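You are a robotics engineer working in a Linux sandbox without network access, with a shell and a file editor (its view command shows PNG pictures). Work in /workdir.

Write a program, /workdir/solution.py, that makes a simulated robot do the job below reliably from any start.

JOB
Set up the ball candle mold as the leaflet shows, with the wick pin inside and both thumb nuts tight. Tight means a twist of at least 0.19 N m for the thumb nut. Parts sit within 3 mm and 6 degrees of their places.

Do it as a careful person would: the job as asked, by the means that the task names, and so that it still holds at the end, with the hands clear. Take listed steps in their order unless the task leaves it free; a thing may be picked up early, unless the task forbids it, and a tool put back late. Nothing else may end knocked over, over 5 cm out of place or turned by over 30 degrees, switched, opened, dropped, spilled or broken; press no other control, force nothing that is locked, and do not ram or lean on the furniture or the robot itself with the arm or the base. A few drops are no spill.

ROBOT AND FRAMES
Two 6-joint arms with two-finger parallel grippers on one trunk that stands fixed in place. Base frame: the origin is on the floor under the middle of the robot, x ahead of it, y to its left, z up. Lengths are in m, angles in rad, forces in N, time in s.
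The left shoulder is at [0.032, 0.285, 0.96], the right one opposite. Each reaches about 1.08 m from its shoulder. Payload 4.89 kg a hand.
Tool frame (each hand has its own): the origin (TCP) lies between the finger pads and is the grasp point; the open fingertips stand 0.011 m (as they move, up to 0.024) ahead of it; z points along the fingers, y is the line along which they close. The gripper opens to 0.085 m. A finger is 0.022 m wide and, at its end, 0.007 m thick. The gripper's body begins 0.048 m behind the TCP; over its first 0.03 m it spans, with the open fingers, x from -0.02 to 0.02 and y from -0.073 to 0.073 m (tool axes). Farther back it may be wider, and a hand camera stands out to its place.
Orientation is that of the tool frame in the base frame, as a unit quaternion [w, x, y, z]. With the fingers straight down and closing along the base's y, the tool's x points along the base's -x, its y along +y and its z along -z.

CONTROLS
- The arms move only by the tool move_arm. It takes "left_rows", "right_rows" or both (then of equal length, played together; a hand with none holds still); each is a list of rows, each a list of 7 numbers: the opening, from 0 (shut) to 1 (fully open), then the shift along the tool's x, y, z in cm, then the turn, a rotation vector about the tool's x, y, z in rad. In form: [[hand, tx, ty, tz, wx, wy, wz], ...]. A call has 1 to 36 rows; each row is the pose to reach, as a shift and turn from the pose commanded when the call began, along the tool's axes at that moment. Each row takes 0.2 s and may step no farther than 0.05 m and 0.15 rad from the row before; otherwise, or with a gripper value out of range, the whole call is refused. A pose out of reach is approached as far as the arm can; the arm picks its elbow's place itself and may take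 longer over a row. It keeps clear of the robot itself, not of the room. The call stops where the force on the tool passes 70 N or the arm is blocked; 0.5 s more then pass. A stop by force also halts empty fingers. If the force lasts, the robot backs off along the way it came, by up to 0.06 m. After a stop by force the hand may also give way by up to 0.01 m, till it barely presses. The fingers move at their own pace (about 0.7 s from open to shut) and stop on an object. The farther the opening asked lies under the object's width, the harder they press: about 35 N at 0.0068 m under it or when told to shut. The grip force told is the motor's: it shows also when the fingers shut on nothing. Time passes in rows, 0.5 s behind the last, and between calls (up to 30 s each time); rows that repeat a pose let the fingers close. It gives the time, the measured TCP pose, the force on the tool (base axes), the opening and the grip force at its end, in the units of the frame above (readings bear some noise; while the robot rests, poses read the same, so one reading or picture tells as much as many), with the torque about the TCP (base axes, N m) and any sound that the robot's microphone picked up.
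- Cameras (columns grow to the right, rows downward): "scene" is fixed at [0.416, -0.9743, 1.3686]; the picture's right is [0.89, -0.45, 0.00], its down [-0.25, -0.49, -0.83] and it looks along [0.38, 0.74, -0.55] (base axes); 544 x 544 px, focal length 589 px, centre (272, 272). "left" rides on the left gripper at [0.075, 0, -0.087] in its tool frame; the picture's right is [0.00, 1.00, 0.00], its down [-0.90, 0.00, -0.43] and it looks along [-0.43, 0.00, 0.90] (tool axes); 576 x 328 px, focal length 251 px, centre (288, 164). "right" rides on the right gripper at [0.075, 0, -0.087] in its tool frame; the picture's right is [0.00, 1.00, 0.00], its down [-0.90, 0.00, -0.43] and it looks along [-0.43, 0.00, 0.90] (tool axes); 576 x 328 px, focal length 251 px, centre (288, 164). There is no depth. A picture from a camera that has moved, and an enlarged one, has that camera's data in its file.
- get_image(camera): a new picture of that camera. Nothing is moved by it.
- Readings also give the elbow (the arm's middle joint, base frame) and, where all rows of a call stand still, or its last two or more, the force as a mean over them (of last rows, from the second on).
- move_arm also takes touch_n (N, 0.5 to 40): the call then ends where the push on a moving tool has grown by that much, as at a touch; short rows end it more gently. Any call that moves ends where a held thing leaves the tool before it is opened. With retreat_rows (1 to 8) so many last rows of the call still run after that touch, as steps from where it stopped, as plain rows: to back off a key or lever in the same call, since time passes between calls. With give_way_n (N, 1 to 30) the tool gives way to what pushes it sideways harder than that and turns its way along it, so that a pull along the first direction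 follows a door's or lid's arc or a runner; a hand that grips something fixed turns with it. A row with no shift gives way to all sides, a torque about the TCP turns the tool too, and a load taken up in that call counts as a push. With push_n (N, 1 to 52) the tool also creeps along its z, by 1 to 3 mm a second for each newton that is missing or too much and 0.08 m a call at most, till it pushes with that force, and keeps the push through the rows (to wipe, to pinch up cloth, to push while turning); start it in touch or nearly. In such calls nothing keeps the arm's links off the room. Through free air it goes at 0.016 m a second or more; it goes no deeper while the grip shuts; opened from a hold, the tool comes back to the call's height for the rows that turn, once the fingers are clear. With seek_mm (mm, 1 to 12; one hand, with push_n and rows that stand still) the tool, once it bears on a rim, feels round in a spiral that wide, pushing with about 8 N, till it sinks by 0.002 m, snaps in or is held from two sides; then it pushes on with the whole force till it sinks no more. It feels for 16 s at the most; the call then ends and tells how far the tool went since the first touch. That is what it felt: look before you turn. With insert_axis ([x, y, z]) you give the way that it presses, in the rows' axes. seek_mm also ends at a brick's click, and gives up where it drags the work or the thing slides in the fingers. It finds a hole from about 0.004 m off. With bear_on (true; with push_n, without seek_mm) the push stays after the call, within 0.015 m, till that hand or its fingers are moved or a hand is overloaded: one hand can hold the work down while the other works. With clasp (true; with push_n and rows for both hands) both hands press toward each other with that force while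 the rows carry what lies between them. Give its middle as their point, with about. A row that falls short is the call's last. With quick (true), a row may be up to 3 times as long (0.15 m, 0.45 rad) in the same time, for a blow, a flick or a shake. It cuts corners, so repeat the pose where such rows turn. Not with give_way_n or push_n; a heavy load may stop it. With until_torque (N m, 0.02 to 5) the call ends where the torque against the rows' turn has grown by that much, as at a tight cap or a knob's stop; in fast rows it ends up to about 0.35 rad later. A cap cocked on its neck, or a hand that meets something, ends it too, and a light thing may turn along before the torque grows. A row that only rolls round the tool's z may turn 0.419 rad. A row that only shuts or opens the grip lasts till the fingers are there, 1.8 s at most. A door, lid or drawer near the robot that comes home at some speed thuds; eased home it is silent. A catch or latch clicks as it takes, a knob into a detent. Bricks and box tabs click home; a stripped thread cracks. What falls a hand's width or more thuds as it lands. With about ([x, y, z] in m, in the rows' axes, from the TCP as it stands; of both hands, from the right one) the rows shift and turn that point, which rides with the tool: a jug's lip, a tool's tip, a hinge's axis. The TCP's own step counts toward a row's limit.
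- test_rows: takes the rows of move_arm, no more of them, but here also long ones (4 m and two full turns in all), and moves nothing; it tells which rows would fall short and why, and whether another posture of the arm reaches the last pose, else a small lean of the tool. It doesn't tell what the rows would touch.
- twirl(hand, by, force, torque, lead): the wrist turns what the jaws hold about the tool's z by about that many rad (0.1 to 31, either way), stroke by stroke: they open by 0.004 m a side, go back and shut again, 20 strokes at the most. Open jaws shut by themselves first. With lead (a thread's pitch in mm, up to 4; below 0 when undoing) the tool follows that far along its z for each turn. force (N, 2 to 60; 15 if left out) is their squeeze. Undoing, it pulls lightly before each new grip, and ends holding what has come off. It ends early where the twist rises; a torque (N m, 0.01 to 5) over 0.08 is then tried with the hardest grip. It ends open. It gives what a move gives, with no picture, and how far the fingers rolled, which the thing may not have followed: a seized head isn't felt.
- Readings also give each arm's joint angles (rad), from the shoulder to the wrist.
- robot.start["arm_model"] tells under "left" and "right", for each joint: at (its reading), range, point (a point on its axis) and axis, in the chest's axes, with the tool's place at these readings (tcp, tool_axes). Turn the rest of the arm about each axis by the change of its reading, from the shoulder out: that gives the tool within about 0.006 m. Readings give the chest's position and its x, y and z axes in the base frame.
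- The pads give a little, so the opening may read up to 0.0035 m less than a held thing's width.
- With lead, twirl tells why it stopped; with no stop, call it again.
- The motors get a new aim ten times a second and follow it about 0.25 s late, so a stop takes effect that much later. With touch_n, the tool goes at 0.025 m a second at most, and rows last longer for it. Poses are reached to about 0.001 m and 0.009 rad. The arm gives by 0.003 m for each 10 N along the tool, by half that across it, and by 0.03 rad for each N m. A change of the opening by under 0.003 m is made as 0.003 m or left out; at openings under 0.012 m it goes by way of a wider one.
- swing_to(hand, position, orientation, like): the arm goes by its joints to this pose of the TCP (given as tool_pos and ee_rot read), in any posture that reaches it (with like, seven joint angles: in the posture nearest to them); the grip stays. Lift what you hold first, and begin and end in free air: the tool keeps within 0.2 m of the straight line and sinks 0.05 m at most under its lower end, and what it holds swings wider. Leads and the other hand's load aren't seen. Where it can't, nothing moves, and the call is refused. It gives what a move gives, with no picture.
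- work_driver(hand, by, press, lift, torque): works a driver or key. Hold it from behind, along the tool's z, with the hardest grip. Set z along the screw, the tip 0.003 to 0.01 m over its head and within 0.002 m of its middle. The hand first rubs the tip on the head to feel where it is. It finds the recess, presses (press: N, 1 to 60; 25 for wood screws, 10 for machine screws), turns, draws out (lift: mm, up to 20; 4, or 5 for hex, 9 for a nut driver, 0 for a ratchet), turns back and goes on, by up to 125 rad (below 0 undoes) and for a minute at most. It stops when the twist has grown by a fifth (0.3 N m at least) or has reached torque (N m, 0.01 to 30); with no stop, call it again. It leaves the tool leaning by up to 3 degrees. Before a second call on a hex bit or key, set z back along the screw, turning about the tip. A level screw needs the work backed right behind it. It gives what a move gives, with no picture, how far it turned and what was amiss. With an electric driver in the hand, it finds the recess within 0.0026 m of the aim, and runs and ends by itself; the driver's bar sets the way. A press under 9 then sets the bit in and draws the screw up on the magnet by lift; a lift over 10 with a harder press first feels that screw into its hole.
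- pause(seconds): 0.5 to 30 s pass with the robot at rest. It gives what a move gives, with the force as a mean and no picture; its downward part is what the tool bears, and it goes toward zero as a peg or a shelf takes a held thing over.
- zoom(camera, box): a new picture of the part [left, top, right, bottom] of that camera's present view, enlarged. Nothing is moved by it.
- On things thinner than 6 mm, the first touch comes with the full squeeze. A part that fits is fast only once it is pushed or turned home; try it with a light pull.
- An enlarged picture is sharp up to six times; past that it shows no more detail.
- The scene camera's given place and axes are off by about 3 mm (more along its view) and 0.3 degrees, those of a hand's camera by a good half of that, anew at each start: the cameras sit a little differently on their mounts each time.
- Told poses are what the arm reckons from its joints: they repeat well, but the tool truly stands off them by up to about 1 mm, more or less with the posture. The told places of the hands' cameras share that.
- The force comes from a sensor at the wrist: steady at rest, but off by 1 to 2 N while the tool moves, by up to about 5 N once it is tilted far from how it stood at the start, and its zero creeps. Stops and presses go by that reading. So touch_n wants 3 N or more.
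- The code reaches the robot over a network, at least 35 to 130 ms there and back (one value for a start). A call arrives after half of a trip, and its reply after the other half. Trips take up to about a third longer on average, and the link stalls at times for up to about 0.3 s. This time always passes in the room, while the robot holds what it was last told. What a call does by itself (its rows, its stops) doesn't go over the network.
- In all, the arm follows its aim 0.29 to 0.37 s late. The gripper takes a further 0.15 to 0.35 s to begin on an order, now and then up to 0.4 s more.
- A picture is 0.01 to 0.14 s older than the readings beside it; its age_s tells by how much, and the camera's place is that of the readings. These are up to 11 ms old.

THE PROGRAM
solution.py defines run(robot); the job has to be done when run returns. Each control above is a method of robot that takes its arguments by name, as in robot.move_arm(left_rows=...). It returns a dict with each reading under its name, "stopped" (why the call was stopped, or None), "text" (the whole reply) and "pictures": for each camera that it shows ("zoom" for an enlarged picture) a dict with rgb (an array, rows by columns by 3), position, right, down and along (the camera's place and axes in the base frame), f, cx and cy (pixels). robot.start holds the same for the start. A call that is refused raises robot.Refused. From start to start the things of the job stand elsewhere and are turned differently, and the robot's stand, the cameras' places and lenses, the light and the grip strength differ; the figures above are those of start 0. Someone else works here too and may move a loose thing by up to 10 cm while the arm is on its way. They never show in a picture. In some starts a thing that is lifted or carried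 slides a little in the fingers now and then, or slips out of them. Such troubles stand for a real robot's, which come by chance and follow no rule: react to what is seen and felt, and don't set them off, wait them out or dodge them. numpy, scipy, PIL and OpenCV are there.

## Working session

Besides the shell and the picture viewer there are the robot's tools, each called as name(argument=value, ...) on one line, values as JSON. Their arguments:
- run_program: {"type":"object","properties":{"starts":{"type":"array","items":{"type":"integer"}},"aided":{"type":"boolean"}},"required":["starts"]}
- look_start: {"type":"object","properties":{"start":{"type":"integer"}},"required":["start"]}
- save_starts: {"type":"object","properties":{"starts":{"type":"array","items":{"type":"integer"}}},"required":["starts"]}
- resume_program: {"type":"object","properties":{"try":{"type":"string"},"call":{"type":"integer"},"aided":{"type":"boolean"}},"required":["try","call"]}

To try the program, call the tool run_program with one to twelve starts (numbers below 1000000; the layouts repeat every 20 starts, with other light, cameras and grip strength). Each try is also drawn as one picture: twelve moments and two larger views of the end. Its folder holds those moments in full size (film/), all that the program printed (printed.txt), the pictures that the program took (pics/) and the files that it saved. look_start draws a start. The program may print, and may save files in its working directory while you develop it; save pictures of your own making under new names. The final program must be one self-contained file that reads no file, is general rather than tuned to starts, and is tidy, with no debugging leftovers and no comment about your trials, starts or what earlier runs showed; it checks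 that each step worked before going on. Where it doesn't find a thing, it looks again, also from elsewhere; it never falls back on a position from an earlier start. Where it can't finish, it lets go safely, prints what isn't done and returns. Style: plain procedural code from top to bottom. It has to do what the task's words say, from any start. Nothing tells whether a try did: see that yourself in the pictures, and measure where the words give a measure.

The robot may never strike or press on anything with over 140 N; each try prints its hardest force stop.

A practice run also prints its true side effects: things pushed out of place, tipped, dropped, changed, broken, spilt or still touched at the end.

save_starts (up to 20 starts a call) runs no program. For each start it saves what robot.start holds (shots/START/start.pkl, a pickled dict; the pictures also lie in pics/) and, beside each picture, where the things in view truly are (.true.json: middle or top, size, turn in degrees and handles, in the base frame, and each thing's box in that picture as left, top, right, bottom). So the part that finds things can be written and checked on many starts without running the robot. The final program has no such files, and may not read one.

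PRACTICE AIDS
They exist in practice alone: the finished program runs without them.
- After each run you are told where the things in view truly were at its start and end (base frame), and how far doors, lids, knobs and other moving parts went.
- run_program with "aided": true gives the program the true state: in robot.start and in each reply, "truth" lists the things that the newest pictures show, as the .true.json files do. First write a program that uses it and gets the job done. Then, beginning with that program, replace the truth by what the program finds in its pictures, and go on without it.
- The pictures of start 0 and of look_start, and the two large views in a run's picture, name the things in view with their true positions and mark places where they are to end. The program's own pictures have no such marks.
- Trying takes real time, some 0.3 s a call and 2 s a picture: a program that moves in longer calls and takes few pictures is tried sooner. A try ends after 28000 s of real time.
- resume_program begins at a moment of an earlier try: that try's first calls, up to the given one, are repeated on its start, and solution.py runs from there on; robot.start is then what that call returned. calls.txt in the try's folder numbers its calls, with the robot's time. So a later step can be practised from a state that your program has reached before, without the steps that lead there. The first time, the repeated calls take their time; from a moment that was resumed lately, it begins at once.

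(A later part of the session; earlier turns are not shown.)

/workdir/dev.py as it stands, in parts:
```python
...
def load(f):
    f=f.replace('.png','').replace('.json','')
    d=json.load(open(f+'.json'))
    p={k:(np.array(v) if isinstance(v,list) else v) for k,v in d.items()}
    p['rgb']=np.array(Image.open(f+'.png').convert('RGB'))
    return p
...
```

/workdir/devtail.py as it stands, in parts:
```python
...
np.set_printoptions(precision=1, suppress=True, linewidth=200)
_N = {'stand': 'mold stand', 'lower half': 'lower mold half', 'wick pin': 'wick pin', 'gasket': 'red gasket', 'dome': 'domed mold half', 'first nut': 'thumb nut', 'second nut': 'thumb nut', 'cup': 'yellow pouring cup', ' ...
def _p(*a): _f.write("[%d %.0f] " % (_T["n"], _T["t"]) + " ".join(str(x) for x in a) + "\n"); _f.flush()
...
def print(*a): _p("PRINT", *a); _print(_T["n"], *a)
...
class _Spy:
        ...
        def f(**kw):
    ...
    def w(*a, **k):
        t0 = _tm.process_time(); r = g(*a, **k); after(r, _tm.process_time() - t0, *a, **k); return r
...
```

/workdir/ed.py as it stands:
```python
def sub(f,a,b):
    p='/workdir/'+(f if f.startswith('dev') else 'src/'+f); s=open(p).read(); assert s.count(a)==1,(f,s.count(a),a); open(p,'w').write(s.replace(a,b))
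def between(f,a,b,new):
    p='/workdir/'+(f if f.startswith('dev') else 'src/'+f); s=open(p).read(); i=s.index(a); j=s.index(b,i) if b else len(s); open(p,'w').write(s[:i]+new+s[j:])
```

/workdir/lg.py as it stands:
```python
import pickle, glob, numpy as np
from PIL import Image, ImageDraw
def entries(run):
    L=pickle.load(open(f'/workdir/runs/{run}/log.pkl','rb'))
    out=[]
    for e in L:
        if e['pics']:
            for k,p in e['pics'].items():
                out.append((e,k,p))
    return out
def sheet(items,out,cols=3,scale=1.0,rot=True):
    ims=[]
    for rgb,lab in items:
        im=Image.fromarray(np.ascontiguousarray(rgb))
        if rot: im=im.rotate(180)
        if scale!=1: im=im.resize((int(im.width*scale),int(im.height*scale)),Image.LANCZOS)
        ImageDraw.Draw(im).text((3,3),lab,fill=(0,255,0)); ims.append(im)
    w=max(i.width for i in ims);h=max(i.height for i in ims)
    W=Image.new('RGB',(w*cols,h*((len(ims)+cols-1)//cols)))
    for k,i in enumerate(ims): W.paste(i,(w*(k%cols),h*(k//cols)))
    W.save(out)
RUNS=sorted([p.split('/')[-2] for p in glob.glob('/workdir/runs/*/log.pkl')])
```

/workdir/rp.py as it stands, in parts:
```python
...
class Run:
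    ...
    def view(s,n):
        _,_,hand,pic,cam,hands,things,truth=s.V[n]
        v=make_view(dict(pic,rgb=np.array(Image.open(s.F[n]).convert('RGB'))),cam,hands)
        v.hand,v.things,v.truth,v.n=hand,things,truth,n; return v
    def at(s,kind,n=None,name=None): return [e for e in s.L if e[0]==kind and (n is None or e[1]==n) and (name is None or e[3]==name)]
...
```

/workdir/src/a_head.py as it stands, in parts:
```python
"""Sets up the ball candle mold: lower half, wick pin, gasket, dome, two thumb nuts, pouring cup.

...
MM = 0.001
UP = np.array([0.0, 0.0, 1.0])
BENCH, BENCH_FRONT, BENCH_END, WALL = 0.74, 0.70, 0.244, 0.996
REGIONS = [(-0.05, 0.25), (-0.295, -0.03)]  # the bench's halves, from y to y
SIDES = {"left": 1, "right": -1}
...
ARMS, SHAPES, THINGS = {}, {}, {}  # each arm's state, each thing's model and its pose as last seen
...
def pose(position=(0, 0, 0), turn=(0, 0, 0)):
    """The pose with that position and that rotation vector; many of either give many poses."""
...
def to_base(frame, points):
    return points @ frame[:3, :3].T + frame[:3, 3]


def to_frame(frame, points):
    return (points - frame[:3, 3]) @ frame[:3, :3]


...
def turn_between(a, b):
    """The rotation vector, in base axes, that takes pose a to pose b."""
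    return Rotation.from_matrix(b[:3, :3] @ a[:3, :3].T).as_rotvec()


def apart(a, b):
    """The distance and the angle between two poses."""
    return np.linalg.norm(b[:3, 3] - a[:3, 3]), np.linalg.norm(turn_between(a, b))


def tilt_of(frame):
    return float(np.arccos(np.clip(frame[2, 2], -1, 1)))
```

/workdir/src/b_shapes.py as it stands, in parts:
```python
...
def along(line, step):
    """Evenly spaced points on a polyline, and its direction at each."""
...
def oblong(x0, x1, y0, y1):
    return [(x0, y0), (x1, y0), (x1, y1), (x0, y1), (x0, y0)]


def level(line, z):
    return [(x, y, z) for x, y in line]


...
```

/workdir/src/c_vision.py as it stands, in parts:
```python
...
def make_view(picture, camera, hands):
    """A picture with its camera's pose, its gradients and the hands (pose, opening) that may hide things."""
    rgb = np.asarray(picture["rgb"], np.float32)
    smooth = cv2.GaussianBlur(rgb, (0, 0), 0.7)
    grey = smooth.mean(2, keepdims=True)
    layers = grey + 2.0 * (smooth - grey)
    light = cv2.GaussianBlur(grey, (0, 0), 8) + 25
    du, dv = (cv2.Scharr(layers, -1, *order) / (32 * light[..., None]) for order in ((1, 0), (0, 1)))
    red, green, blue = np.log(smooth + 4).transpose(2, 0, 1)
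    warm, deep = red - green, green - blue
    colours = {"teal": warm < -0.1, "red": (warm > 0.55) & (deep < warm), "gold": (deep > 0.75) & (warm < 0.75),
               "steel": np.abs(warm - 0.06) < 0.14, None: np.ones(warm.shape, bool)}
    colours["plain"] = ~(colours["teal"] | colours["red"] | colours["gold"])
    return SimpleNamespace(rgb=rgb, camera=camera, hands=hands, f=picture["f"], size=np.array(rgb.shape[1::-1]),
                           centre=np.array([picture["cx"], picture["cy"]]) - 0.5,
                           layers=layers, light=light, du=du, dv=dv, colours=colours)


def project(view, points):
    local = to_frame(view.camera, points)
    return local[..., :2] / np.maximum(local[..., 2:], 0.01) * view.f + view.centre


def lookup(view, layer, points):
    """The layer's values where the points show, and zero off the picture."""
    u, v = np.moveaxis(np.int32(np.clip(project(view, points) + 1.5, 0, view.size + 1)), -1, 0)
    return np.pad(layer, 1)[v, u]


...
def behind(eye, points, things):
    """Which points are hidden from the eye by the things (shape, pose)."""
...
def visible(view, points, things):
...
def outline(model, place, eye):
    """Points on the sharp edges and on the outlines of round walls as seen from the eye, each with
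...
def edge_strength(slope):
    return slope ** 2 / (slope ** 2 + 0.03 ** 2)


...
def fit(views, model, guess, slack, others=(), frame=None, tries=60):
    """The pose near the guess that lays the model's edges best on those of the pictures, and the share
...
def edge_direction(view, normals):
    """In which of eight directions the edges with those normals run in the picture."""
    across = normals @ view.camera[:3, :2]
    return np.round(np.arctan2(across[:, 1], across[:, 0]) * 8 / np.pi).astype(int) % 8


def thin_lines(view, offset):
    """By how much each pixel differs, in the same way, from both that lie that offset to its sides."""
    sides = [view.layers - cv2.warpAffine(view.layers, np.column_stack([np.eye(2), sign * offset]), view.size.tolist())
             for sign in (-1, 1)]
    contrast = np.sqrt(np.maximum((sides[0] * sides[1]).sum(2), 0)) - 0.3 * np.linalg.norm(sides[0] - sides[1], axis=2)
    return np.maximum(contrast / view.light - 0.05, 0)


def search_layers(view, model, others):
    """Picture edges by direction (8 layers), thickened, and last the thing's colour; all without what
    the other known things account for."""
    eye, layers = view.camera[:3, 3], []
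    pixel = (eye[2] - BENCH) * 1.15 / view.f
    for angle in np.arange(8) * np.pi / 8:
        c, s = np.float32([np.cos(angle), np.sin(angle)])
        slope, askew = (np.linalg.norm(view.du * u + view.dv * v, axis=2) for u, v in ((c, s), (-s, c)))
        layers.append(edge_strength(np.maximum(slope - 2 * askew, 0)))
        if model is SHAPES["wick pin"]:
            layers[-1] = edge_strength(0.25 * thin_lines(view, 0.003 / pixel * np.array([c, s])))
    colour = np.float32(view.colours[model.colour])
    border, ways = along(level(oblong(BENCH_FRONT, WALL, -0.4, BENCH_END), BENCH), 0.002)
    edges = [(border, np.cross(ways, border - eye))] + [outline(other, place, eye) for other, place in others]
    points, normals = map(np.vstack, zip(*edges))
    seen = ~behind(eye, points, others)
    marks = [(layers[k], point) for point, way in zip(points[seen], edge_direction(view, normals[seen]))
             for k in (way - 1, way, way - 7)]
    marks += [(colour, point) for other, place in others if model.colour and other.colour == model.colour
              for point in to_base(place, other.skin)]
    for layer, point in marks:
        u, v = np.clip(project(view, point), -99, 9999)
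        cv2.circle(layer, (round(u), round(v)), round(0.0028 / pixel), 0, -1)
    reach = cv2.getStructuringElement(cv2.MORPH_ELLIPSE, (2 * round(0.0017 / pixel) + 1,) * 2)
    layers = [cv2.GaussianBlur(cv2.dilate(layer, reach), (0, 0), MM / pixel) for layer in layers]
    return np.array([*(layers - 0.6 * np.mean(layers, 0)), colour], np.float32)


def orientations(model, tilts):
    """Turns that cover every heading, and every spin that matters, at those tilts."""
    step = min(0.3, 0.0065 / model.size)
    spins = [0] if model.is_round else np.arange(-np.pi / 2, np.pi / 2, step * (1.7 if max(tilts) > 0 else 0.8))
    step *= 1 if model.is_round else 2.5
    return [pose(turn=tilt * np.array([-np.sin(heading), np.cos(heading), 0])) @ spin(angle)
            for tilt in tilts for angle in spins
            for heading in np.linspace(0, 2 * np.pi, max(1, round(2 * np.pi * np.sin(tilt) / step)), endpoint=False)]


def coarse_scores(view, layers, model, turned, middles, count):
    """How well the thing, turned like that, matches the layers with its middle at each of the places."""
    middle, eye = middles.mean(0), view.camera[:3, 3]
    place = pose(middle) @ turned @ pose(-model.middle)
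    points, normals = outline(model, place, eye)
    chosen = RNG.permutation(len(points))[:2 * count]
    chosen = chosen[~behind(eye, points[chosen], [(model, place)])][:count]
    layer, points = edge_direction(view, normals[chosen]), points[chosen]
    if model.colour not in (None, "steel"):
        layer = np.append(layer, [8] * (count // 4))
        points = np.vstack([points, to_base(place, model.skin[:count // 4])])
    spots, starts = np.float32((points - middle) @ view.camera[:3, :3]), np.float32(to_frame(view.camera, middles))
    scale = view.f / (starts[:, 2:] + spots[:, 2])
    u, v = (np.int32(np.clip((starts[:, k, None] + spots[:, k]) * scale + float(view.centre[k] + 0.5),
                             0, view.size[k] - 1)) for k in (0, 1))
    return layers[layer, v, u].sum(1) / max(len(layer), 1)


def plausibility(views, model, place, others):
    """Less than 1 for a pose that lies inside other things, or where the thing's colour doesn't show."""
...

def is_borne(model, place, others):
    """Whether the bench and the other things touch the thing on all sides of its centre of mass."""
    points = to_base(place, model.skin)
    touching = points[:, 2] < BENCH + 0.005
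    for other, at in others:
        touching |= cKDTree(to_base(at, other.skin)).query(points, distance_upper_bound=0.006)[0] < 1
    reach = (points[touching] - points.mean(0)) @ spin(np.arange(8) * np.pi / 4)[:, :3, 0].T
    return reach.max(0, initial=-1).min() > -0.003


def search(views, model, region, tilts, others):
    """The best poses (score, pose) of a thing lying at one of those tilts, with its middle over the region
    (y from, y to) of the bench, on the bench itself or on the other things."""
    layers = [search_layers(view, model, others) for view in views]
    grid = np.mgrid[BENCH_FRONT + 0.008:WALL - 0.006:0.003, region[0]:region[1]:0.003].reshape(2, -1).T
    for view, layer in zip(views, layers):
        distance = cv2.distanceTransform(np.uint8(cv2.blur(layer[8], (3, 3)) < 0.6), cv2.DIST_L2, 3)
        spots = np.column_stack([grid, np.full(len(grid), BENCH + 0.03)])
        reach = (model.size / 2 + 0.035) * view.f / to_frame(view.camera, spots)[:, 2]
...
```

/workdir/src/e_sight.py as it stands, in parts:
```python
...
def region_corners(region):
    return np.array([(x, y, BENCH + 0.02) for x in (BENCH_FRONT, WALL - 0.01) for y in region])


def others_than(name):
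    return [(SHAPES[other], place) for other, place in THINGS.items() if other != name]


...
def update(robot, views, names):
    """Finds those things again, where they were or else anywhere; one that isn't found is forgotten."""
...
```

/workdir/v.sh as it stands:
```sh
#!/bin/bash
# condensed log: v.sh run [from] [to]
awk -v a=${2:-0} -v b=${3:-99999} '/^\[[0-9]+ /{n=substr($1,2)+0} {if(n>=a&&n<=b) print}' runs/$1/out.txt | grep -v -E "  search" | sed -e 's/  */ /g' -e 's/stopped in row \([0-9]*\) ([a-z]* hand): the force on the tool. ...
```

```bash
cd /workdir && cat > drops.py <<'EOF'
import pickle,glob,sys,numpy as np,re
for d in sorted(sum([glob.glob('runs/%s*'%p) for p in sys.argv[1:]],[])):
    try: L=[e for e in pickle.load(open(d+'/log2.pkl','rb')) if e[0]=='call']
    except Exception: continue
    T=[(int(m[1]),m[2]) for m in re.finditer(r'\[(\d+) \d+\] TOOK ([a-z ]+) ',open(d+'/out.txt').read())]
    for e in L:
        if 'left the tool' in (e[4]['stopped'] or ''):
            n,name=[t for t in T if t[0]<e[1]][-1]; r0=[x for x in L if x[1]==n][0][4]; h='left' if 'left_rows' in e[3] else 'right'
            print(d[5:],name,'call+%d'%(e[1]-n),'dt %.1f'%(e[4]['t']-r0['t']),'moved',((np.array(e[4][h+'_tool_pos'])-r0[h+'_tool_pos'])*1e3).round())
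EOF
python drops.py 014 015 016 017 018; grep -c INJECT runs/018*/out.txt | tr '\n' ' '; ./v.sh 018_start23 55 120 | cut -c1-240; ./v.sh 018_start21 320 346 | cut -c1-240; ./v.sh 018_start32 590 670 | cut -c1-200
```

```text
014_start7 lower half call+3 dt 6.8 moved [ 117. -201.   45.]
016_start0 first nut call+1 dt 2.4 moved [ 0. -0. 36.]
016_start0 first nut call+1 dt 2.0 moved [-0.  0. 30.]
017_start11 second nut call+1 dt 2.8 moved [ 0.  0. 55.]
017_start3 wick pin call+6 dt 16.3 moved [-59. 261.  15.]
017_start3 dome call+1 dt 4.6 moved [ 0.  1. 86.]
017_start4 lower half call+1 dt 2.8 moved [ 0. -0. 50.]
017_start7 gasket call+1 dt 2.1 moved [ 0.  0. 30.]
018_start26 wick pin call+5 dt 13.8 moved [-31. 120.  27.]
018_start28 wick pin call+6 dt 12.8 moved [ -7. 124.  27.]
018_start30 lower half call+10 dt 20.3 moved [ 133. -196.   32.]
018_start32 dome call+4 dt 13.1 moved [-108. -120.  144.]
018_start32 second nut call+1 dt 1.9 moved [ 0.  0. 29.]
runs/018_start21/out.txt:6 runs/018_start22/out.txt:5 runs/018_start23/out.txt:1 runs/018_start24/out.txt:2 runs/018_start25/out.txt:3 runs/018_start26/out.txt:2 runs/018_start27/out.txt:5 runs/018_start28/out.txt:5 runs/018_start29/out.txt:3 runs/018_start30/out.txt:7 runs/018_start31/out.txt:4 runs/018_start32/out.txt:5 [55 75] refine lower half 0.66 (786 134 740.4 y78 t0) err [-1. -0.4 0.4] y0 T0
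[56 77] TOOK lower half 0.0763
[58 81] INJECT at [0.8066, 0.0059, 0.8486]
[60 90] PRINT Setback: the lower half has slipped out of the fingers
[81 97] SURVEY 75s B76 G65 C72 F72 N68 D66 lower half:LOST(0.12 0.07 0.12 0.12 0.12 0.23 0.23 0.25) W57 S64
[89 167] refine lower half 0.11 (915 0 755.6 y69 t52) err [159.9 -24.9 -7.9] y-10 T76
[91 167] refine lower half 0.09 (916 18 752.7 y-77 t52) err [161.7 -7. -10.8] y24 T76
[93 167] refine lower half 0.10 (916 13 753.2 y-72 t52) err [161.6 -12.3 -10.2] y29 T76
[95 167] refine lower half 0.11 (916 6 753.6 y-70 t52) err [161.2 -18.6 -9.8] y31 T76
[97 167] refine lower half 0.11 (914 -8 756.7 y-71 t51) err [159.2 -33.3 -6.6] y30 T76
[99 167] refine lower half 0.11 (917 -1 751.8 y-78 t51) err [162.7 -26.1 -11.5] y23 T76
[108 224] refine lower half 0.10 (915 -35 755.1 y-70 t51) err [160.7 -60.2 -8.3] y31 T76
[110 224] refine lower half 0.09 (915 -31 754.7 y85 t52) err [160.4 -55.8 -8.7] y6 T76
[112 224] refine lower half 0.10 (915 -56 754.9 y89 t52) err [160.6 -80.6 -8.6] y10 T76
[114 224] refine lower half 0.06 (914 -34 754.7 y63 t52) err [159.9 -59.4 -8.9] y-16 T76
[116 224] refine lower half 0.10 (917 -48 752.1 y-70 t51) err [162.7 -73.3 -11.3] y31 T76
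[118 224] refine lower half 0.10 (916 -38 754.0 y76 t51) err [161.1 -62.7 -9.4] y-3 T76
[119 282] PRINT Setback: the lower half is nowhere to be seen
[320 432] INJECT at [0.7513, -0.0635, 0.8898]
[322 440] PRINT Setback: the first nut has slipped out of the fingers
[334 446] SURVEY lwgd 6s B72 C65 F57*** !(768 -118 765.8 y-178 t179) err [-12.7 37.3 -29.2] y-0 T0 N61 S67 D65
[334 446] PLAN first nut None 0s
[334 446] PLAN first nut None 0s
[334 446] PLAN first nut None 0s
[334 446] PLAN first nut None 0s
[334 446] PLAN first nut left 6.35 [0. 0. 4.] tool (754 -127 774.3 y32 t126) end (770 94 769.3 y6 t142) 1s
[338 463] refine first nut 0.61 (767 -118 766.8 y-178 t178) err [-14.5 36.7 -28.2] y-0 T0
[343 468] refine first nut 0.59 (767 -118 767.3 y-177 t179) err [-14.4 37.3 -27.7] y-0 T0
[344 469] TOOK first nut 0.0131
[344 469] PRINT Setback: there is no clear way for the hand
[346 469] held 0.54/0.54(1) (767 -118 767.5 y-178 t180) mv [ 0.2 -0.5 0.2] 2 err [-1.1 -0.6 1.5] y-0 T180
[591 892] held 0.55/0.55(1) (809 -23 859.0 y18 t11) mv [-6.3 -2.6 1.8] 11 err [ 0.6 -1.2 0.2] y0 T12 S68 [ 0.5 -0.3 0. ] y-0 D53 [ 0.7 -0.8 -0.4] y-0
[592 894] move_arm right F [0.4, 0.1, 1.4] M [-0.05, 0.07, -0.02] w 0.0455 touch 3
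[594 894] held 0.59/0.59(1) (812 -22 857.2 y18 t7) mv [ 0.5 0.2 -0.1] 0 err [ 0.6 -0.9 0.6] y-0 T8 S68 [ 0.6 -0.1 0. ] y0 D54 [ 1.1 -0.5 -0.3] y-0
[595 896] move_arm right F [0.9, 0.2, 1.0] M [-0.06, 0.1, -0.01] w 0.0455 touch 3
[597 896] held 0.59/0.59(1) (812 -20 857.0 y18 t6) mv [-0.9 -0.3 0.1] 1 err [ 0.7 -0.8 0.3] y-0 T7 S67 [ 0.7 -0.2 0. ] y-0 D53 [ 0.9 -0.6 -0.4] y-0
[598 898] move_arm right F [1.0, 0.5, 1.3] M [-0.09, 0.14, -0.02] w 0.0455 touch 3
[600 898] held 0.62/0.62(1) (812 -21 857.4 y18 t6) mv [-0.3 0. 0.4] 0 err [ 0.9 -1.2 0.8] y0 T6 S66 [ 0.7 -0.2 0. ] y0 D55 [ 1.2 -0.6 -0.3] y-0
[601 900] move_arm right F [1.2, 0.7, 1.2] M [-0.11, 0.13, -0.02] w 0.0455 touch 3
[603 900] held 0.62/0.62(1) (813 -19 857.4 y18 t5) mv [-0.3 0.1 -0.1] 0 err [ 0.4 -1.2 0.8] y-0 T5 S66 [ 0.8 -0.1 0. ] y-0 D54 [ 1.2 -0.5 -0.3] y-0
[604 902] move_arm right F [1.4, 1.0, 1.7] M [-0.14, 0.17, -0.04] w 0.0455 touch 3
[604 902] PRINT Setback: the cup keeps shifting in the hand
[606 902] held 0.70/0.70(1) (813 -20 857.5 y18 t5) mv [-0.3 0.1 0. ] 0 err [ 1.1 -0.5 0.9] y0 T5
[606 902] PRINT Setback: there is no clear way for the hand
[607 904] move_arm right F [1.7, 0.9, 1.3] M [-0.14, 0.21, -0.03] w 0.0455 touch 3
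[620 911] SURVEY lwgdfn 7s B76 C72*** (922 -96 747.5 y17 t59) S71
[620 911] PLAN cup right 1.32 [ 0. 0. 30.] tool (893 -93 774.7 y171 t165) end (817 -29 863.8 y106 t136) 0s
[624 926] refine cup 0.76 (921 -96 747.4 y18 t59) err [ 0.3 -1. 1.3] y0 T59
[630 933] refine cup 0.15 (921 -96 748.0 y18 t60) err [ 0.4 -0.9 1.6] y0 T59
[630 933] PRINT Setback: the cup has moved
[637 941] SURVEY lwgdfn 1s B78 C55 (922 -96 748.2 y18 t60) S73
[637 941] PLAN cup right 1.32 [ 0. 0. 30.] tool (893 -90 774.7 y-177 t161) end (817 -29 863.8 y106 t136) 0s
[641 948] refine cup 0.76 (921 -96 747.4 y18 t59) err [ 0.2 -1.1 1.3] y0 T59
[646 954] refine cup 0.09 (922 -96 748.0 y18 t61) err [ 0.5 -1.1 1.5] y-0 T59
[646 954] PRINT Setback: the cup has moved
[653 962] SURVEY lwgdfn 1s B78 C55 (922 -96 747.9 y18 t60) S71
[653 962] PLAN cup right 1.34 [ 0. 0. 30.] tool (893 -91 774.4 y-178 t161) end (817 -29 863.8 y106 t136) 0s
[657 970] refine cup 0.75 (921 -96 747.5 y17 t59) err [ 0.4 -1.5 1.4] y0 T59
[665 979] refine cup 0.06 (922 -96 747.5 y17 t60) err [ 0.7 -1.3 1.2] y0 T59
[665 979] PRINT Setback: the cup has moved
```

```bash
cd /workdir && cat > t7.py <<'EOF'
from rp import *
def homeviews(R,n):
    """the four region views of the survey that ended at call n"""
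    S=[e[1] for e in R.at('survey')]; prev=max([s for s in S if s<n],default=26)
    ns=[k for k in sorted(R.V) if prev<k<=n]
    calls=[e[1] for e in R.L if e[0]=='call' and e[1]<=n]; last=max(calls)
    ns=[k for k in ns if k>last][:4] if len([k for k in ns if k>last])>=4 else None
    return ns
def warp(old,new,z=BENCH+0.01):
    pts=np.array([(x,y,z) for x in (0.7,1.0) for y in (-0.3,0.25)])
    H=cv2.getPerspectiveTransform(np.float32(project(old,pts)),np.float32(project(new,pts)))
    return cv2.warpPerspective(old.rgb,H,tuple(map(int,new.size)),flags=cv2.INTER_LINEAR,borderMode=cv2.BORDER_REPLICATE)
if __name__=='__main__':
  ims=[]
  for run,n,k in (('018_start25',130,2),('018_start25',130,3),('018_start26',159,2),('018_start26',159,3),('018_start29',275,2),('018_start29',275,3),('018_start23',81,0),('018_start23',81,1)):
    R=Run(run); S=[e[1] for e in R.at('survey')]; a=homeviews(R,max(s for s in S if s<n)); b=homeviews(R,n)
    old,new=R.view(a[k]),R.view(b[k]); w=warp(old,new)
    print(run,a,b,apart(old.camera,new.camera), new.rgb.mean()/w.mean(), new.size)
    d=cv2.GaussianBlur(np.log(new.rgb+10)-np.log(w+10),(0,0),1.0); d-=np.median(d,(0,1))
    ims.append((np.uint8(np.clip(128+d*400,0,255)),run[4:]+new.hand))
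  sheet(ims,'/workdir/pics/a.png',2)
EOF
python t7.py
```

```text
018_start25 [93, 94, 95, 96] [113, 114, 115, 116] (np.float64(0.00017333386348030187), np.float64(0.0004994793164185311)) 0.90822566 [576 328]
018_start25 [93, 94, 95, 96] [113, 114, 115, 116] (np.float64(0.0016819874646487607), np.float64(0.007538352162833126)) 1.1139702 [576 328]
018_start26 [118, 119, 120, 121] [140, 141, 142, 143] (np.float64(0.00010000722849202481), np.float64(0.00018128379687485396)) 1.0714003 [576 328]
018_start26 [118, 119, 120, 121] [140, 141, 142, 143] (np.float64(0.0018835822974959339), np.float64(0.0037332150116887847)) 1.0387292 [576 328]
018_start29 [225, 226, 227, 228] [248, 249, 250, 251] (np.float64(0.002649371052297511), np.float64(0.0010599629172803914)) 0.8975664 [576 328]
018_start29 [225, 226, 227, 228] [248, 249, 250, 251] (np.float64(0.0001418350015983373), np.float64(0.0004988216446266431)) 0.9771635 [576 328]
018_start23 [27, 28, 29, 30] [64, 65, 66, 67] (np.float64(0.0021697252181367616), np.float64(0.007064500777606025)) 1.0677364 [576 328]
018_start23 [27, 28, 29, 30] [64, 65, 66, 67] (np.float64(0.0005912538361662931), np.float64(0.0002828672660120746)) 1.0641427 [576 328]
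```

View /workdir/pics/a.png

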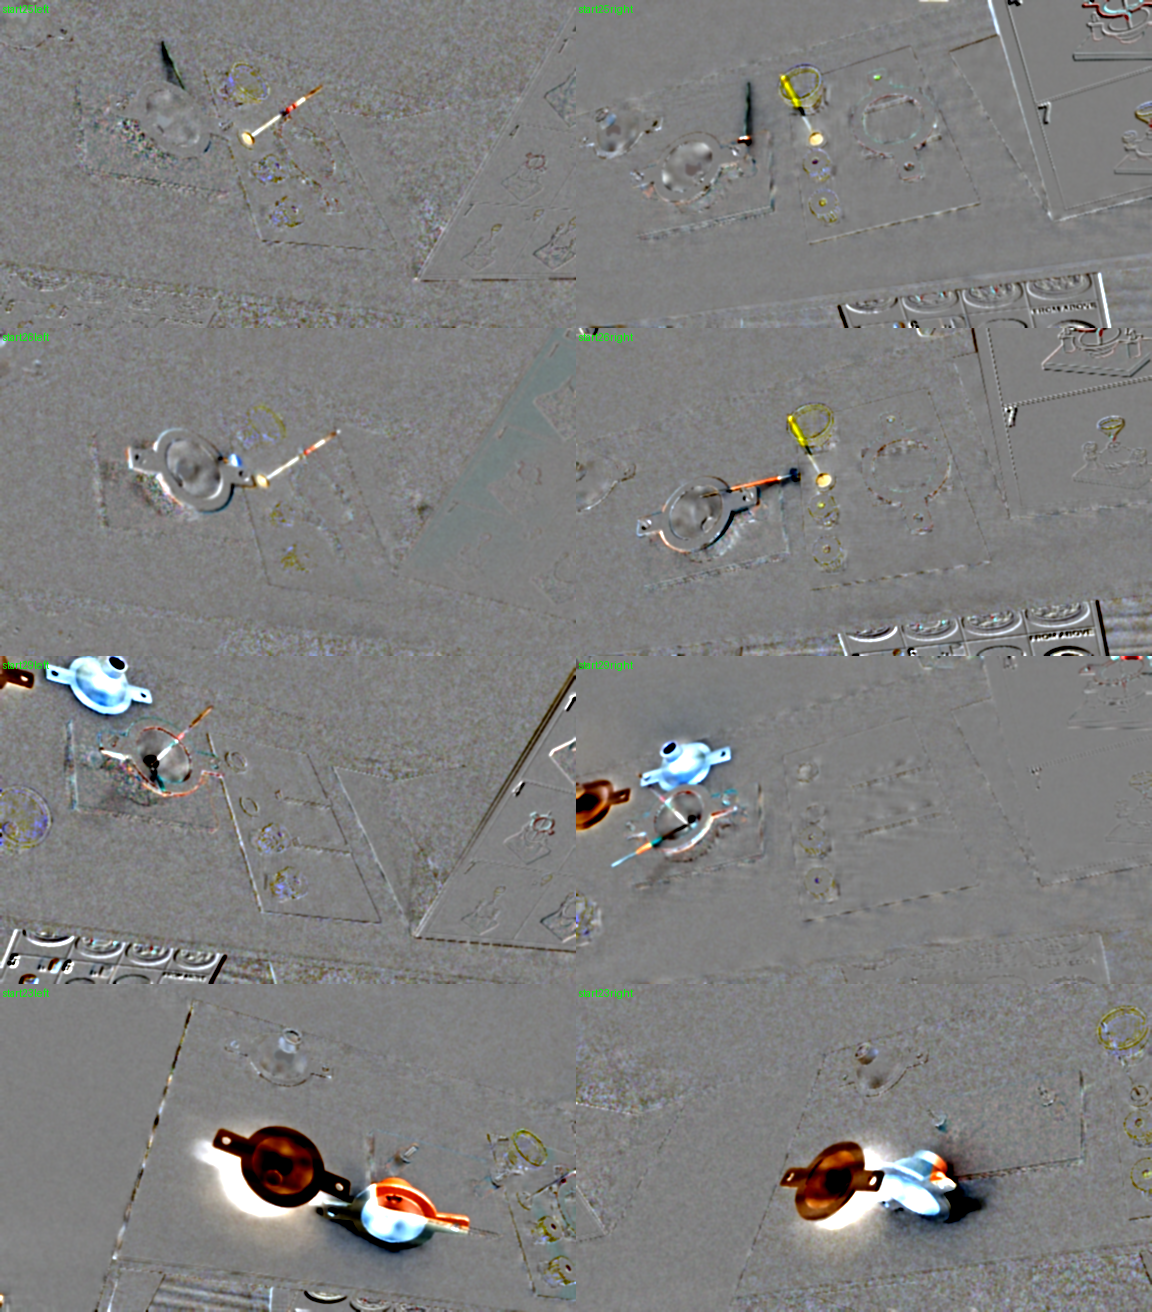

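```bash
cd /workdir && python - <<'EOF'
from ed import *
sub('c_vision.py','''layers=layers, light=light, du=du, dv=dv, colours=colours)
''','''layers=layers, light=light, du=du, dv=dv, colours=colours, changed=None)


def mark_changes(view, earlier):
    """Notes in a view where it differs from an earlier one that was taken from about the same place."""
    corners = np.array(level(oblong(BENCH_FRONT, WALL, -0.3, BENCH_END)[:4], BENCH + 0.01))
    warp = cv2.getPerspectiveTransform(*np.float32([project(earlier, corners), project(view, corners)]))
    before = cv2.warpPerspective(earlier.rgb, warp, view.size.tolist(), borderMode=cv2.BORDER_REPLICATE)
    before, now = (np.log(cv2.GaussianBlur(rgb, (0, 0), 0.9) + 25) for rgb in (before, view.rgb))
    before += np.median(now - before, (0, 1))
    change = np.maximum(now - cv2.dilate(before, None), cv2.erode(before, None) - now).max(2)
    view.changed = cv2.dilate(np.uint8(change > 0.03 + np.median(np.abs(now - before))), None) > 0
''')
EOF
cat > t8.py <<'EOF'
from t7 import *
ims=[]
for run,n,k in (('018_start25',130,2),('018_start25',130,3),('018_start26',159,2),('018_start26',159,3),('018_start29',275,2),('018_start29',275,3),('018_start23',81,0),('018_start23',81,1)):
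    R=Run(run); S=[e[1] for e in R.at('survey')]; a=homeviews(R,max(s for s in S if s<n)); b=homeviews(R,n)
    old,new=R.view(a[k]),R.view(b[k]); mark_changes(new,old)
    ims.append((cv2.resize(np.uint8(new.rgb*0.5+new.changed[...,None]*[0,120,0]),None,fx=.75,fy=.75,interpolation=cv2.INTER_AREA),run[4:]+new.hand))
sheet(ims,'/workdir/pics/a.png',2)
EOF
python t8.py && echo ok
```

```text
ok
```

View /workdir/pics/a.png

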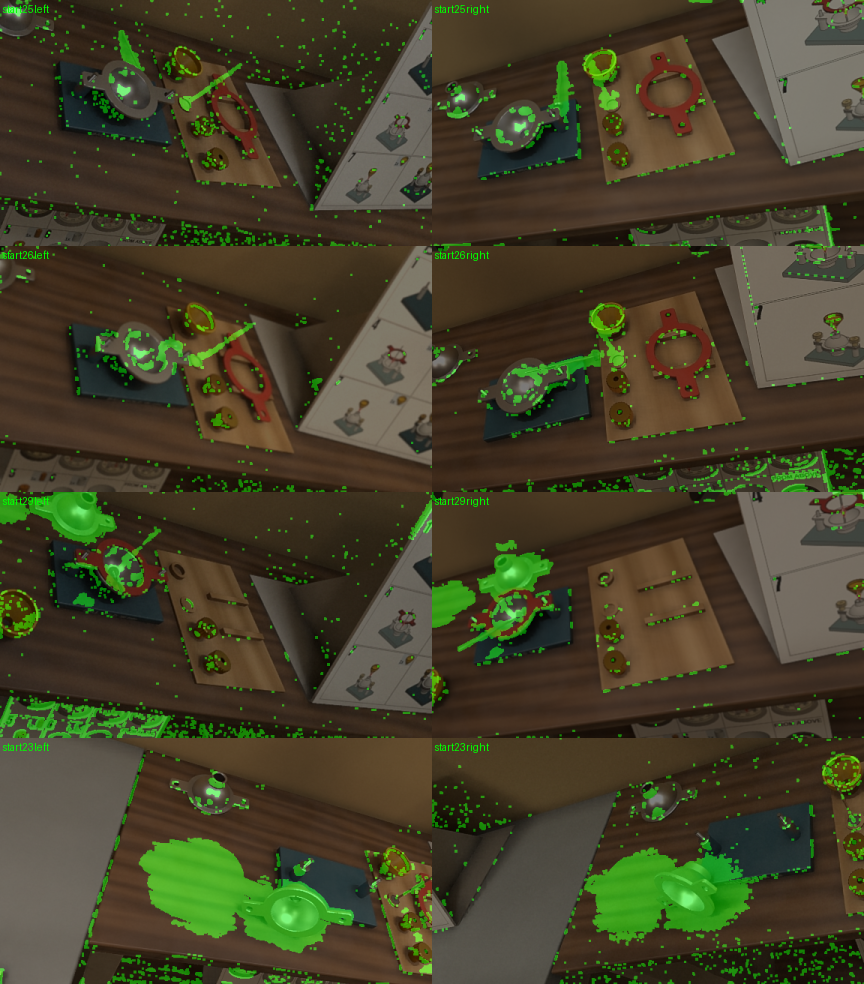

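```bash
cd /workdir && python - <<'EOF'
from ed import *
sub('c_vision.py','''    change = np.maximum(now - cv2.dilate(before, None), cv2.erode(before, None) - now).max(2)
    view.changed = cv2.dilate(np.uint8(change > 0.03 + np.median(np.abs(now - before))), None) > 0
''','''    change = np.linalg.norm(now - np.clip(now, cv2.erode(before, None), cv2.dilate(before, None)), axis=2)
    view.changed = cv2.dilate(np.clip(change / 0.12 - 0.5, 0, 1), None)
''')
between('c_vision.py','def search_layers(','def orientations(','''def search_layers(view, model, others):
    """Picture edges by direction (8 layers), thickened, and last the thing's colour; all without what the
    other known things account for, and without what has not changed since the thing was last seen."""
    eye, layers = view.camera[:3, 3], []
    pixel = (eye[2] - BENCH) * 1.15 / view.f
    changed = np.float32(1) if view.changed is None else view.changed
    for angle in np.arange(8) * np.pi / 8:
        c, s = np.float32([np.cos(angle), np.sin(angle)])
        slope, askew = (np.linalg.norm(view.du * u + view.dv * v, axis=2) for u, v in ((c, s), (-s, c)))
        layers.append(changed * edge_strength(np.maximum(slope - 2 * askew, 0)))
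        if model is SHAPES["wick pin"]:
            ridge = edge_strength(0.25 * thin_lines(view, 0.003 / pixel * np.array([c, s])))
            layers[-1] = ridge if view.changed is None else (layers[-1] + changed * ridge) / 2
    colour = np.float32(view.colours["plain" if model.colour == "steel" else model.colour]) * changed
    border, ways = along(level(oblong(BENCH_FRONT, WALL, -0.4, BENCH_END), BENCH), 0.002)
    edges = [(border, np.cross(ways, border - eye))] + [outline(other, place, eye) for other, place in others]
    points, normals = map(np.vstack, zip(*edges))
    seen = ~behind(eye, points, others)
    marks = [(layers[k], point) for point, way in zip(points[seen], edge_direction(view, normals[seen]))
             for k in (way - 1, way, way - 7)]
    marks += [(colour, point) for other, place in others if model.colour and other.colour == model.colour
              for point in to_base(place, other.skin)]
    for layer, point in marks:
        u, v = np.clip(project(view, point), -99, 9999)
        cv2.circle(layer, (round(u), round(v)), round(0.0028 / pixel), 0, -1)
    reach = cv2.getStructuringElement(cv2.MORPH_ELLIPSE, (2 * round(0.0017 / pixel) + 1,) * 2)
    layers = [cv2.GaussianBlur(cv2.dilate(layer, reach), (0, 0), MM / pixel) for layer in layers]
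    return np.array([*(layers - 0.6 * np.mean(layers, 0)), cv2.GaussianBlur(colour, (0, 0), MM / pixel)], np.float32)


''')
sub('c_vision.py','''    if model.colour not in (None, "steel"):
''','''    if model.colour not in (None, "steel") or view.changed is not None:
''')
sub('c_vision.py','''def is_borne(''','''def is_new(views, model, place, others):
    """Less than 1 for a pose where the pictures have hardly changed since the thing was seen elsewhere."""
    points = to_base(place, model.skin[:200])
    changed = np.concatenate([np.ones(8)] + [lookup(view, view.changed, points[visible(view, points, others)])
                                             for view in views if view.changed is not None])
    return min(1, changed.mean() / 0.45)


def is_borne(''')
between('c_vision.py','def search(views',None,'''def likely_feet(views, layers, model, region, others):
    """Places over the region (two corners) where a thing may rest, on the bench or on other things, and
    near which a view shows its colour."""
    (x0, y0), (x1, y1) = np.clip(region, (BENCH_FRONT + 0.008, -0.3), (WALL - 0.006, 0.25))
    grid = np.mgrid[x0:x1:0.003, y0:y1:0.003].reshape(2, -1).T
    heights = np.vstack([[[0, 0, BENCH]]] + [to_base(place, other.skin[:400]) for other, place in others])
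    under = cKDTree(heights[:, :2]).query_ball_point(grid, max(0.012, model.size / 2))
    support = np.array([min(heights[near, 2].max(initial=BENCH + 0.006), BENCH + 0.075) for near in under])
    feet = np.vstack([np.column_stack([grid[support >= z], np.full((support >= z).sum(), z)])
                      for z in np.arange(BENCH + 0.001, support.max() + 0.004, 0.004)])
    spots, shown = feet + UP * model.size / 2, np.zeros(len(feet), int)
    for view, layer in zip(views, layers):
        distance = cv2.distanceTransform(np.uint8(layer[8] < 0.6), cv2.DIST_L2, 3)
        reach = (model.size / 2 + 0.005) * view.f / to_frame(view.camera, spots)[:, 2]
        shown += lookup(view, 1 / (distance + 1), spots) > 1 / reach
    return feet[shown >= len(views) / 2]


def search(views, model, region, tilts, others):
    """The best poses (score, pose) of a thing lying at one of those tilts with its middle over the region."""
    layers = [search_layers(view, model, others) for view in views]
    feet, found, tried, results = likely_feet(views, layers, model, region, others), [], [], []
    for turned in orientations(model, tilts) if len(feet) else []:
        middles = feet - UP * ((model.skin - model.middle) @ turned[2, :3]).min()
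        for count, keep in ((16, len(feet) // 30 + 50), (70, 12)):
            scores = sum(coarse_scores(*pair, model, turned, middles, count) for pair in zip(views, layers))
            best = np.argsort(-scores)[:keep]
            middles, scores = middles[best], scores[best]
        found += [(score, middle, turned) for score, middle in zip(scores, middles)]
    for _, middle, turned in sorted(found, key=lambda item: -item[0]):
        if len(tried) < (6 if max(tilts) == 0 else 30) and not any(
                np.linalg.norm(middle - m) + model.size * np.linalg.norm(turn_between(t, turned)) < 0.012
                for m, t in tried):
            tried.append((middle, turned))
            place, score = fit(views, model, pose(middle) @ turned @ pose(-model.middle),
                               [0.002] * 3 + [0.004 / model.size] * 3, others, tries=24)
            results.append((score * plausibility(views, model, place, others) * is_new(views, model, place, others)
                            * is_borne(model, place, others), place))
    return results
''')
sub('a_head.py','''REGIONS = [(-0.05, 0.25), (-0.295, -0.03)]  # the bench's halves, from y to y''','''REGIONS = [((BENCH_FRONT, -0.05), (WALL, 0.25)), ((BENCH_FRONT, -0.295), (WALL, -0.03))]  # the bench's halves''')
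sub('e_sight.py','''for x in (BENCH_FRONT, WALL - 0.01) for y in region])''','''for x, _ in region for _, y in region])''')
EOF
cat > t9.py <<'EOF'
from t7 import *
import re
_N = {'stand': 'mold stand', 'lower half': 'lower mold half', 'wick pin': 'wick pin', 'gasket': 'red gasket', 'dome': 'domed mold half', 'first nut': 'thumb nut', 'second nut': 'thumb nut', 'cup': 'yellow pouring cup', 'board': 'parts board'}
def err(name,P,truth):
    L=[t for t in truth if t['name']==_N[name]]; H = {"stand": 62, "lower half": 34, "wick pin": 108, "gasket": 3, "dome": 42, "cup": 35, "board": 15}.get(name, 26) * MM
    if not L: return 999,0
    c=to_base(P,UP*H/2); t=min(L,key=lambda t:np.linalg.norm(c-t['centre'])); return np.linalg.norm(c-t['centre'])*1e3,t['tilt']
def cases(prefix):
    for d in sorted(glob.glob('runs/%s*'%prefix)):
        run=d[5:]; R=Run(run); S=R.at('survey'); txt=open(d+'/out.txt').read()
        for m in re.finditer(r'\[(\d+) \d+\] PRINT (?:Setback: )?the ([a-z ]+) has slipped',txt):
            n=int(m[1]); after=[s for s in S if s[1]>n]; before=[s for s in S if s[1]<n]
            if after: yield R,m[2],before[-1],after[0]
if __name__=='__main__':
  want=[a.replace('_',' ') for a in sys.argv[2:]]
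  C=[(R,name,b,a) for R,name,b,a in cases(sys.argv[1])]+[(R,'wick pin',b,a) for R,name,b,a in cases('018_start29') if name=='dome']
  for R,name,b,a in C:
    if name not in want: continue
    old,new=[[R.view(k) for k in homeviews(R,s[1])] for s in (b,a)]
    for o,v in zip(old,new): mark_changes(v,o)
    THINGS.clear(); THINGS.update(a[3]); truth=R.V[max(k for k in R.V if k<=a[1])][7]; m=SHAPES[name]; out=''; t0=time.time(); top=(0,None)
    for tilts in [[0],m.rests,np.arange(0.3,np.pi,0.3) if m.is_round else np.arange(0.2,0.9,0.2)]+[np.arange(1.0,np.pi,0.2)]*(not m.is_round):
        if len(tilts)==0: continue
        F=sorted([f for k in (0,1) for f in search(new[2*k:2*k+2],m,REGIONS[k],tilts,others_than(name))],key=lambda f:-f[0])
        out+=' |'+' '.join('%.2f(e%.0f t%.0f)'%(s,err(name,P,truth)[0],np.degrees(tilt_of(P))) for s,P in F[:2])
        if F and F[0][0]>top[0]: top=F[0]
        if top[0]>0.45: break
    e=err(name,top[1],truth) if top[0] else (999,0)
    print(R.run[4:],a[1],name[:5],'OK ' if e[0]<4 else 'BAD','T%d'%e[1],out,'%.0fs'%(time.time()-t0),flush=True)
EOF
export OMP_NUM_THREADS=1 OPENBLAS_NUM_THREADS=1; (python t9.py 018 wick_pin gasket cup > o1.txt 2>&1 &); timeout 560 python t9.py 018 lower_half dome first_nut second_nut > o2.txt 2>&1; cat o1.txt o2.txt
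```

```text
start21 138 wick  BAD T69  |0.07(e41 t2) 0.06(e114 t3) |0.57(e9 t79) 0.53(e9 t76) 7s
start21 199 gaske OK  T0  |0.04(e10 t2) 0.03(e1 t1) |0.06(e1 t0) 0.06(e1 t1) |0.00(e83 t93) 0.00(e79 t103) 34s
start22 119 wick  BAD T0  |0.17(e4 t0) 0.04(e24 t1) |0.08(e34 t89) 0.06(e40 t86) |0.16(e48 t53) 0.14(e27 t36) 23s
start22 170 gaske OK  T0  |0.07(e1 t0) 0.03(e1 t1) |0.08(e2 t0) 0.07(e1 t1) |0.00(e74 t92) 0.00(e77 t79) 37s
start24 160 gaske OK  T6  |0.72(e1 t6) 0.72(e1 t6) 3s
start25 130 wick  BAD T101  |0.07(e110 t2) 0.01(e125 t3) |0.28(e1 t96) 0.26(e9 t84) |0.34(e7 t101) 0.33(e5 t102) 26s
start26 159 wick  BAD T55  |0.09(e69 t0) 0.00(e60 t3) |0.42(e22 t91) 0.40(e49 t87) |0.50(e7 t50) 0.42(e11 t51) 23s
start27 145 wick  OK  T0  |0.58(e2 t1) 0.09(e107 t1) 1s
start27 195 gaske OK  T0  |0.05(e2 t0) 0.03(e9 t2) |0.05(e2 t0) 0.03(e7 t10) |0.00(e72 t103) 0.00(e36 t101) 29s
start27 439 cup BAD T0  |0.00(e158 t13) 0.00(e148 t2) |0.01(e158 t62) 0.01(e155 t62) |0.01(e161 t146) 0.01(e156 t154) 9s
start28 164 wick  BAD T57  |0.14(e47 t3) 0.11(e77 t2) |0.53(e18 t84) 0.46(e28 t85) 7s
start28 225 gaske OK  T0  |0.12(e1 t0) 0.12(e1 t0) |0.12(e1 t1) 0.12(e1 t1) |0.01(e71 t91) 0.01(e29 t92) 40s
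start28 413 cup OK  T0  |0.16(e1 t1) 0.14(e1 t1) |0.07(e11 t72) 0.07(e11 t73) |0.15(e1 t1) 0.14(e1 t1) 8s
start29 158 gaske BAD T39  |0.48(e5 t24) 0.20(e6 t4) 3s
start30 173 wick  BAD T0  |0.01(e146 t4) 0.00(e159 t0) |0.05(e194 t88) 0.05(e122 t87) |0.10(e138 t52) 0.10(e146 t136) 16s
start30 226 gaske OK  T0  |0.04(e2 t0) 0.00(e64 t2) |0.01(e15 t34) 0.01(e50 t36) |0.00(e89 t106) 0.00(e78 t113) 23s
start30 435 cup OK  T0  |0.13(e2 t1) |0.07(e12 t49) 0.07(e33 t175) |0.13(e2 t1) 0.13(e2 t1) 8s
start31 187 wick  BAD T0  |0.18(e3 t0) 0.13(e13 t1) |0.09(e32 t86) 0.09(e48 t83) |0.19(e17 t35) 0.17(e144 t140) 22s
start31 259 gaske BAD T0  |0.00(e177 t5) 0.00(e168 t3) |0.00(e174 t35) 0.00(e176 t46) |0.00(e179 t94) 0.00(e179 t90) 21s
start32 146 gaske OK  T29  |0.18(e22 t5) 0.14(e18 t1) |0.66(e2 t29) 0.65(e2 t29) 25s
start29 275 wick  OK  T52  |0.07(e139 t4) 0.04(e131 t3) |0.21(e138 t86) 0.14(e149 t87) |0.52(e1 t52) 0.48(e6 t52) 25s
start21 70 lower OK  T0  |0.29(e1 t1) 0.28(e1 t1) |0.10(e15 t55) 0.10(e14 t57) |0.30(e1 t1) 0.29(e1 t1) |0.07(e34 t114) 0.06(e23 t59) 170s
start21 269 dome OK  T0  |0.10(e0 t0) 0.09(e1 t0) |0.04(e108 t132) 0.03(e216 t129) |0.04(e13 t11) 0.02(e222 t28) |0.02(e74 t127) 0.02(e38 t125) 179s
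start21 334 first BAD T0  |0.38(e50 t8) |0.61(e49 t179) 0.35(e47 t106) 3s
start21 479 secon OK  T90  |0.21(e4 t20) 0.04(e77 t14) |0.45(e1 t90) 0.34(e15 t88) 6s
```

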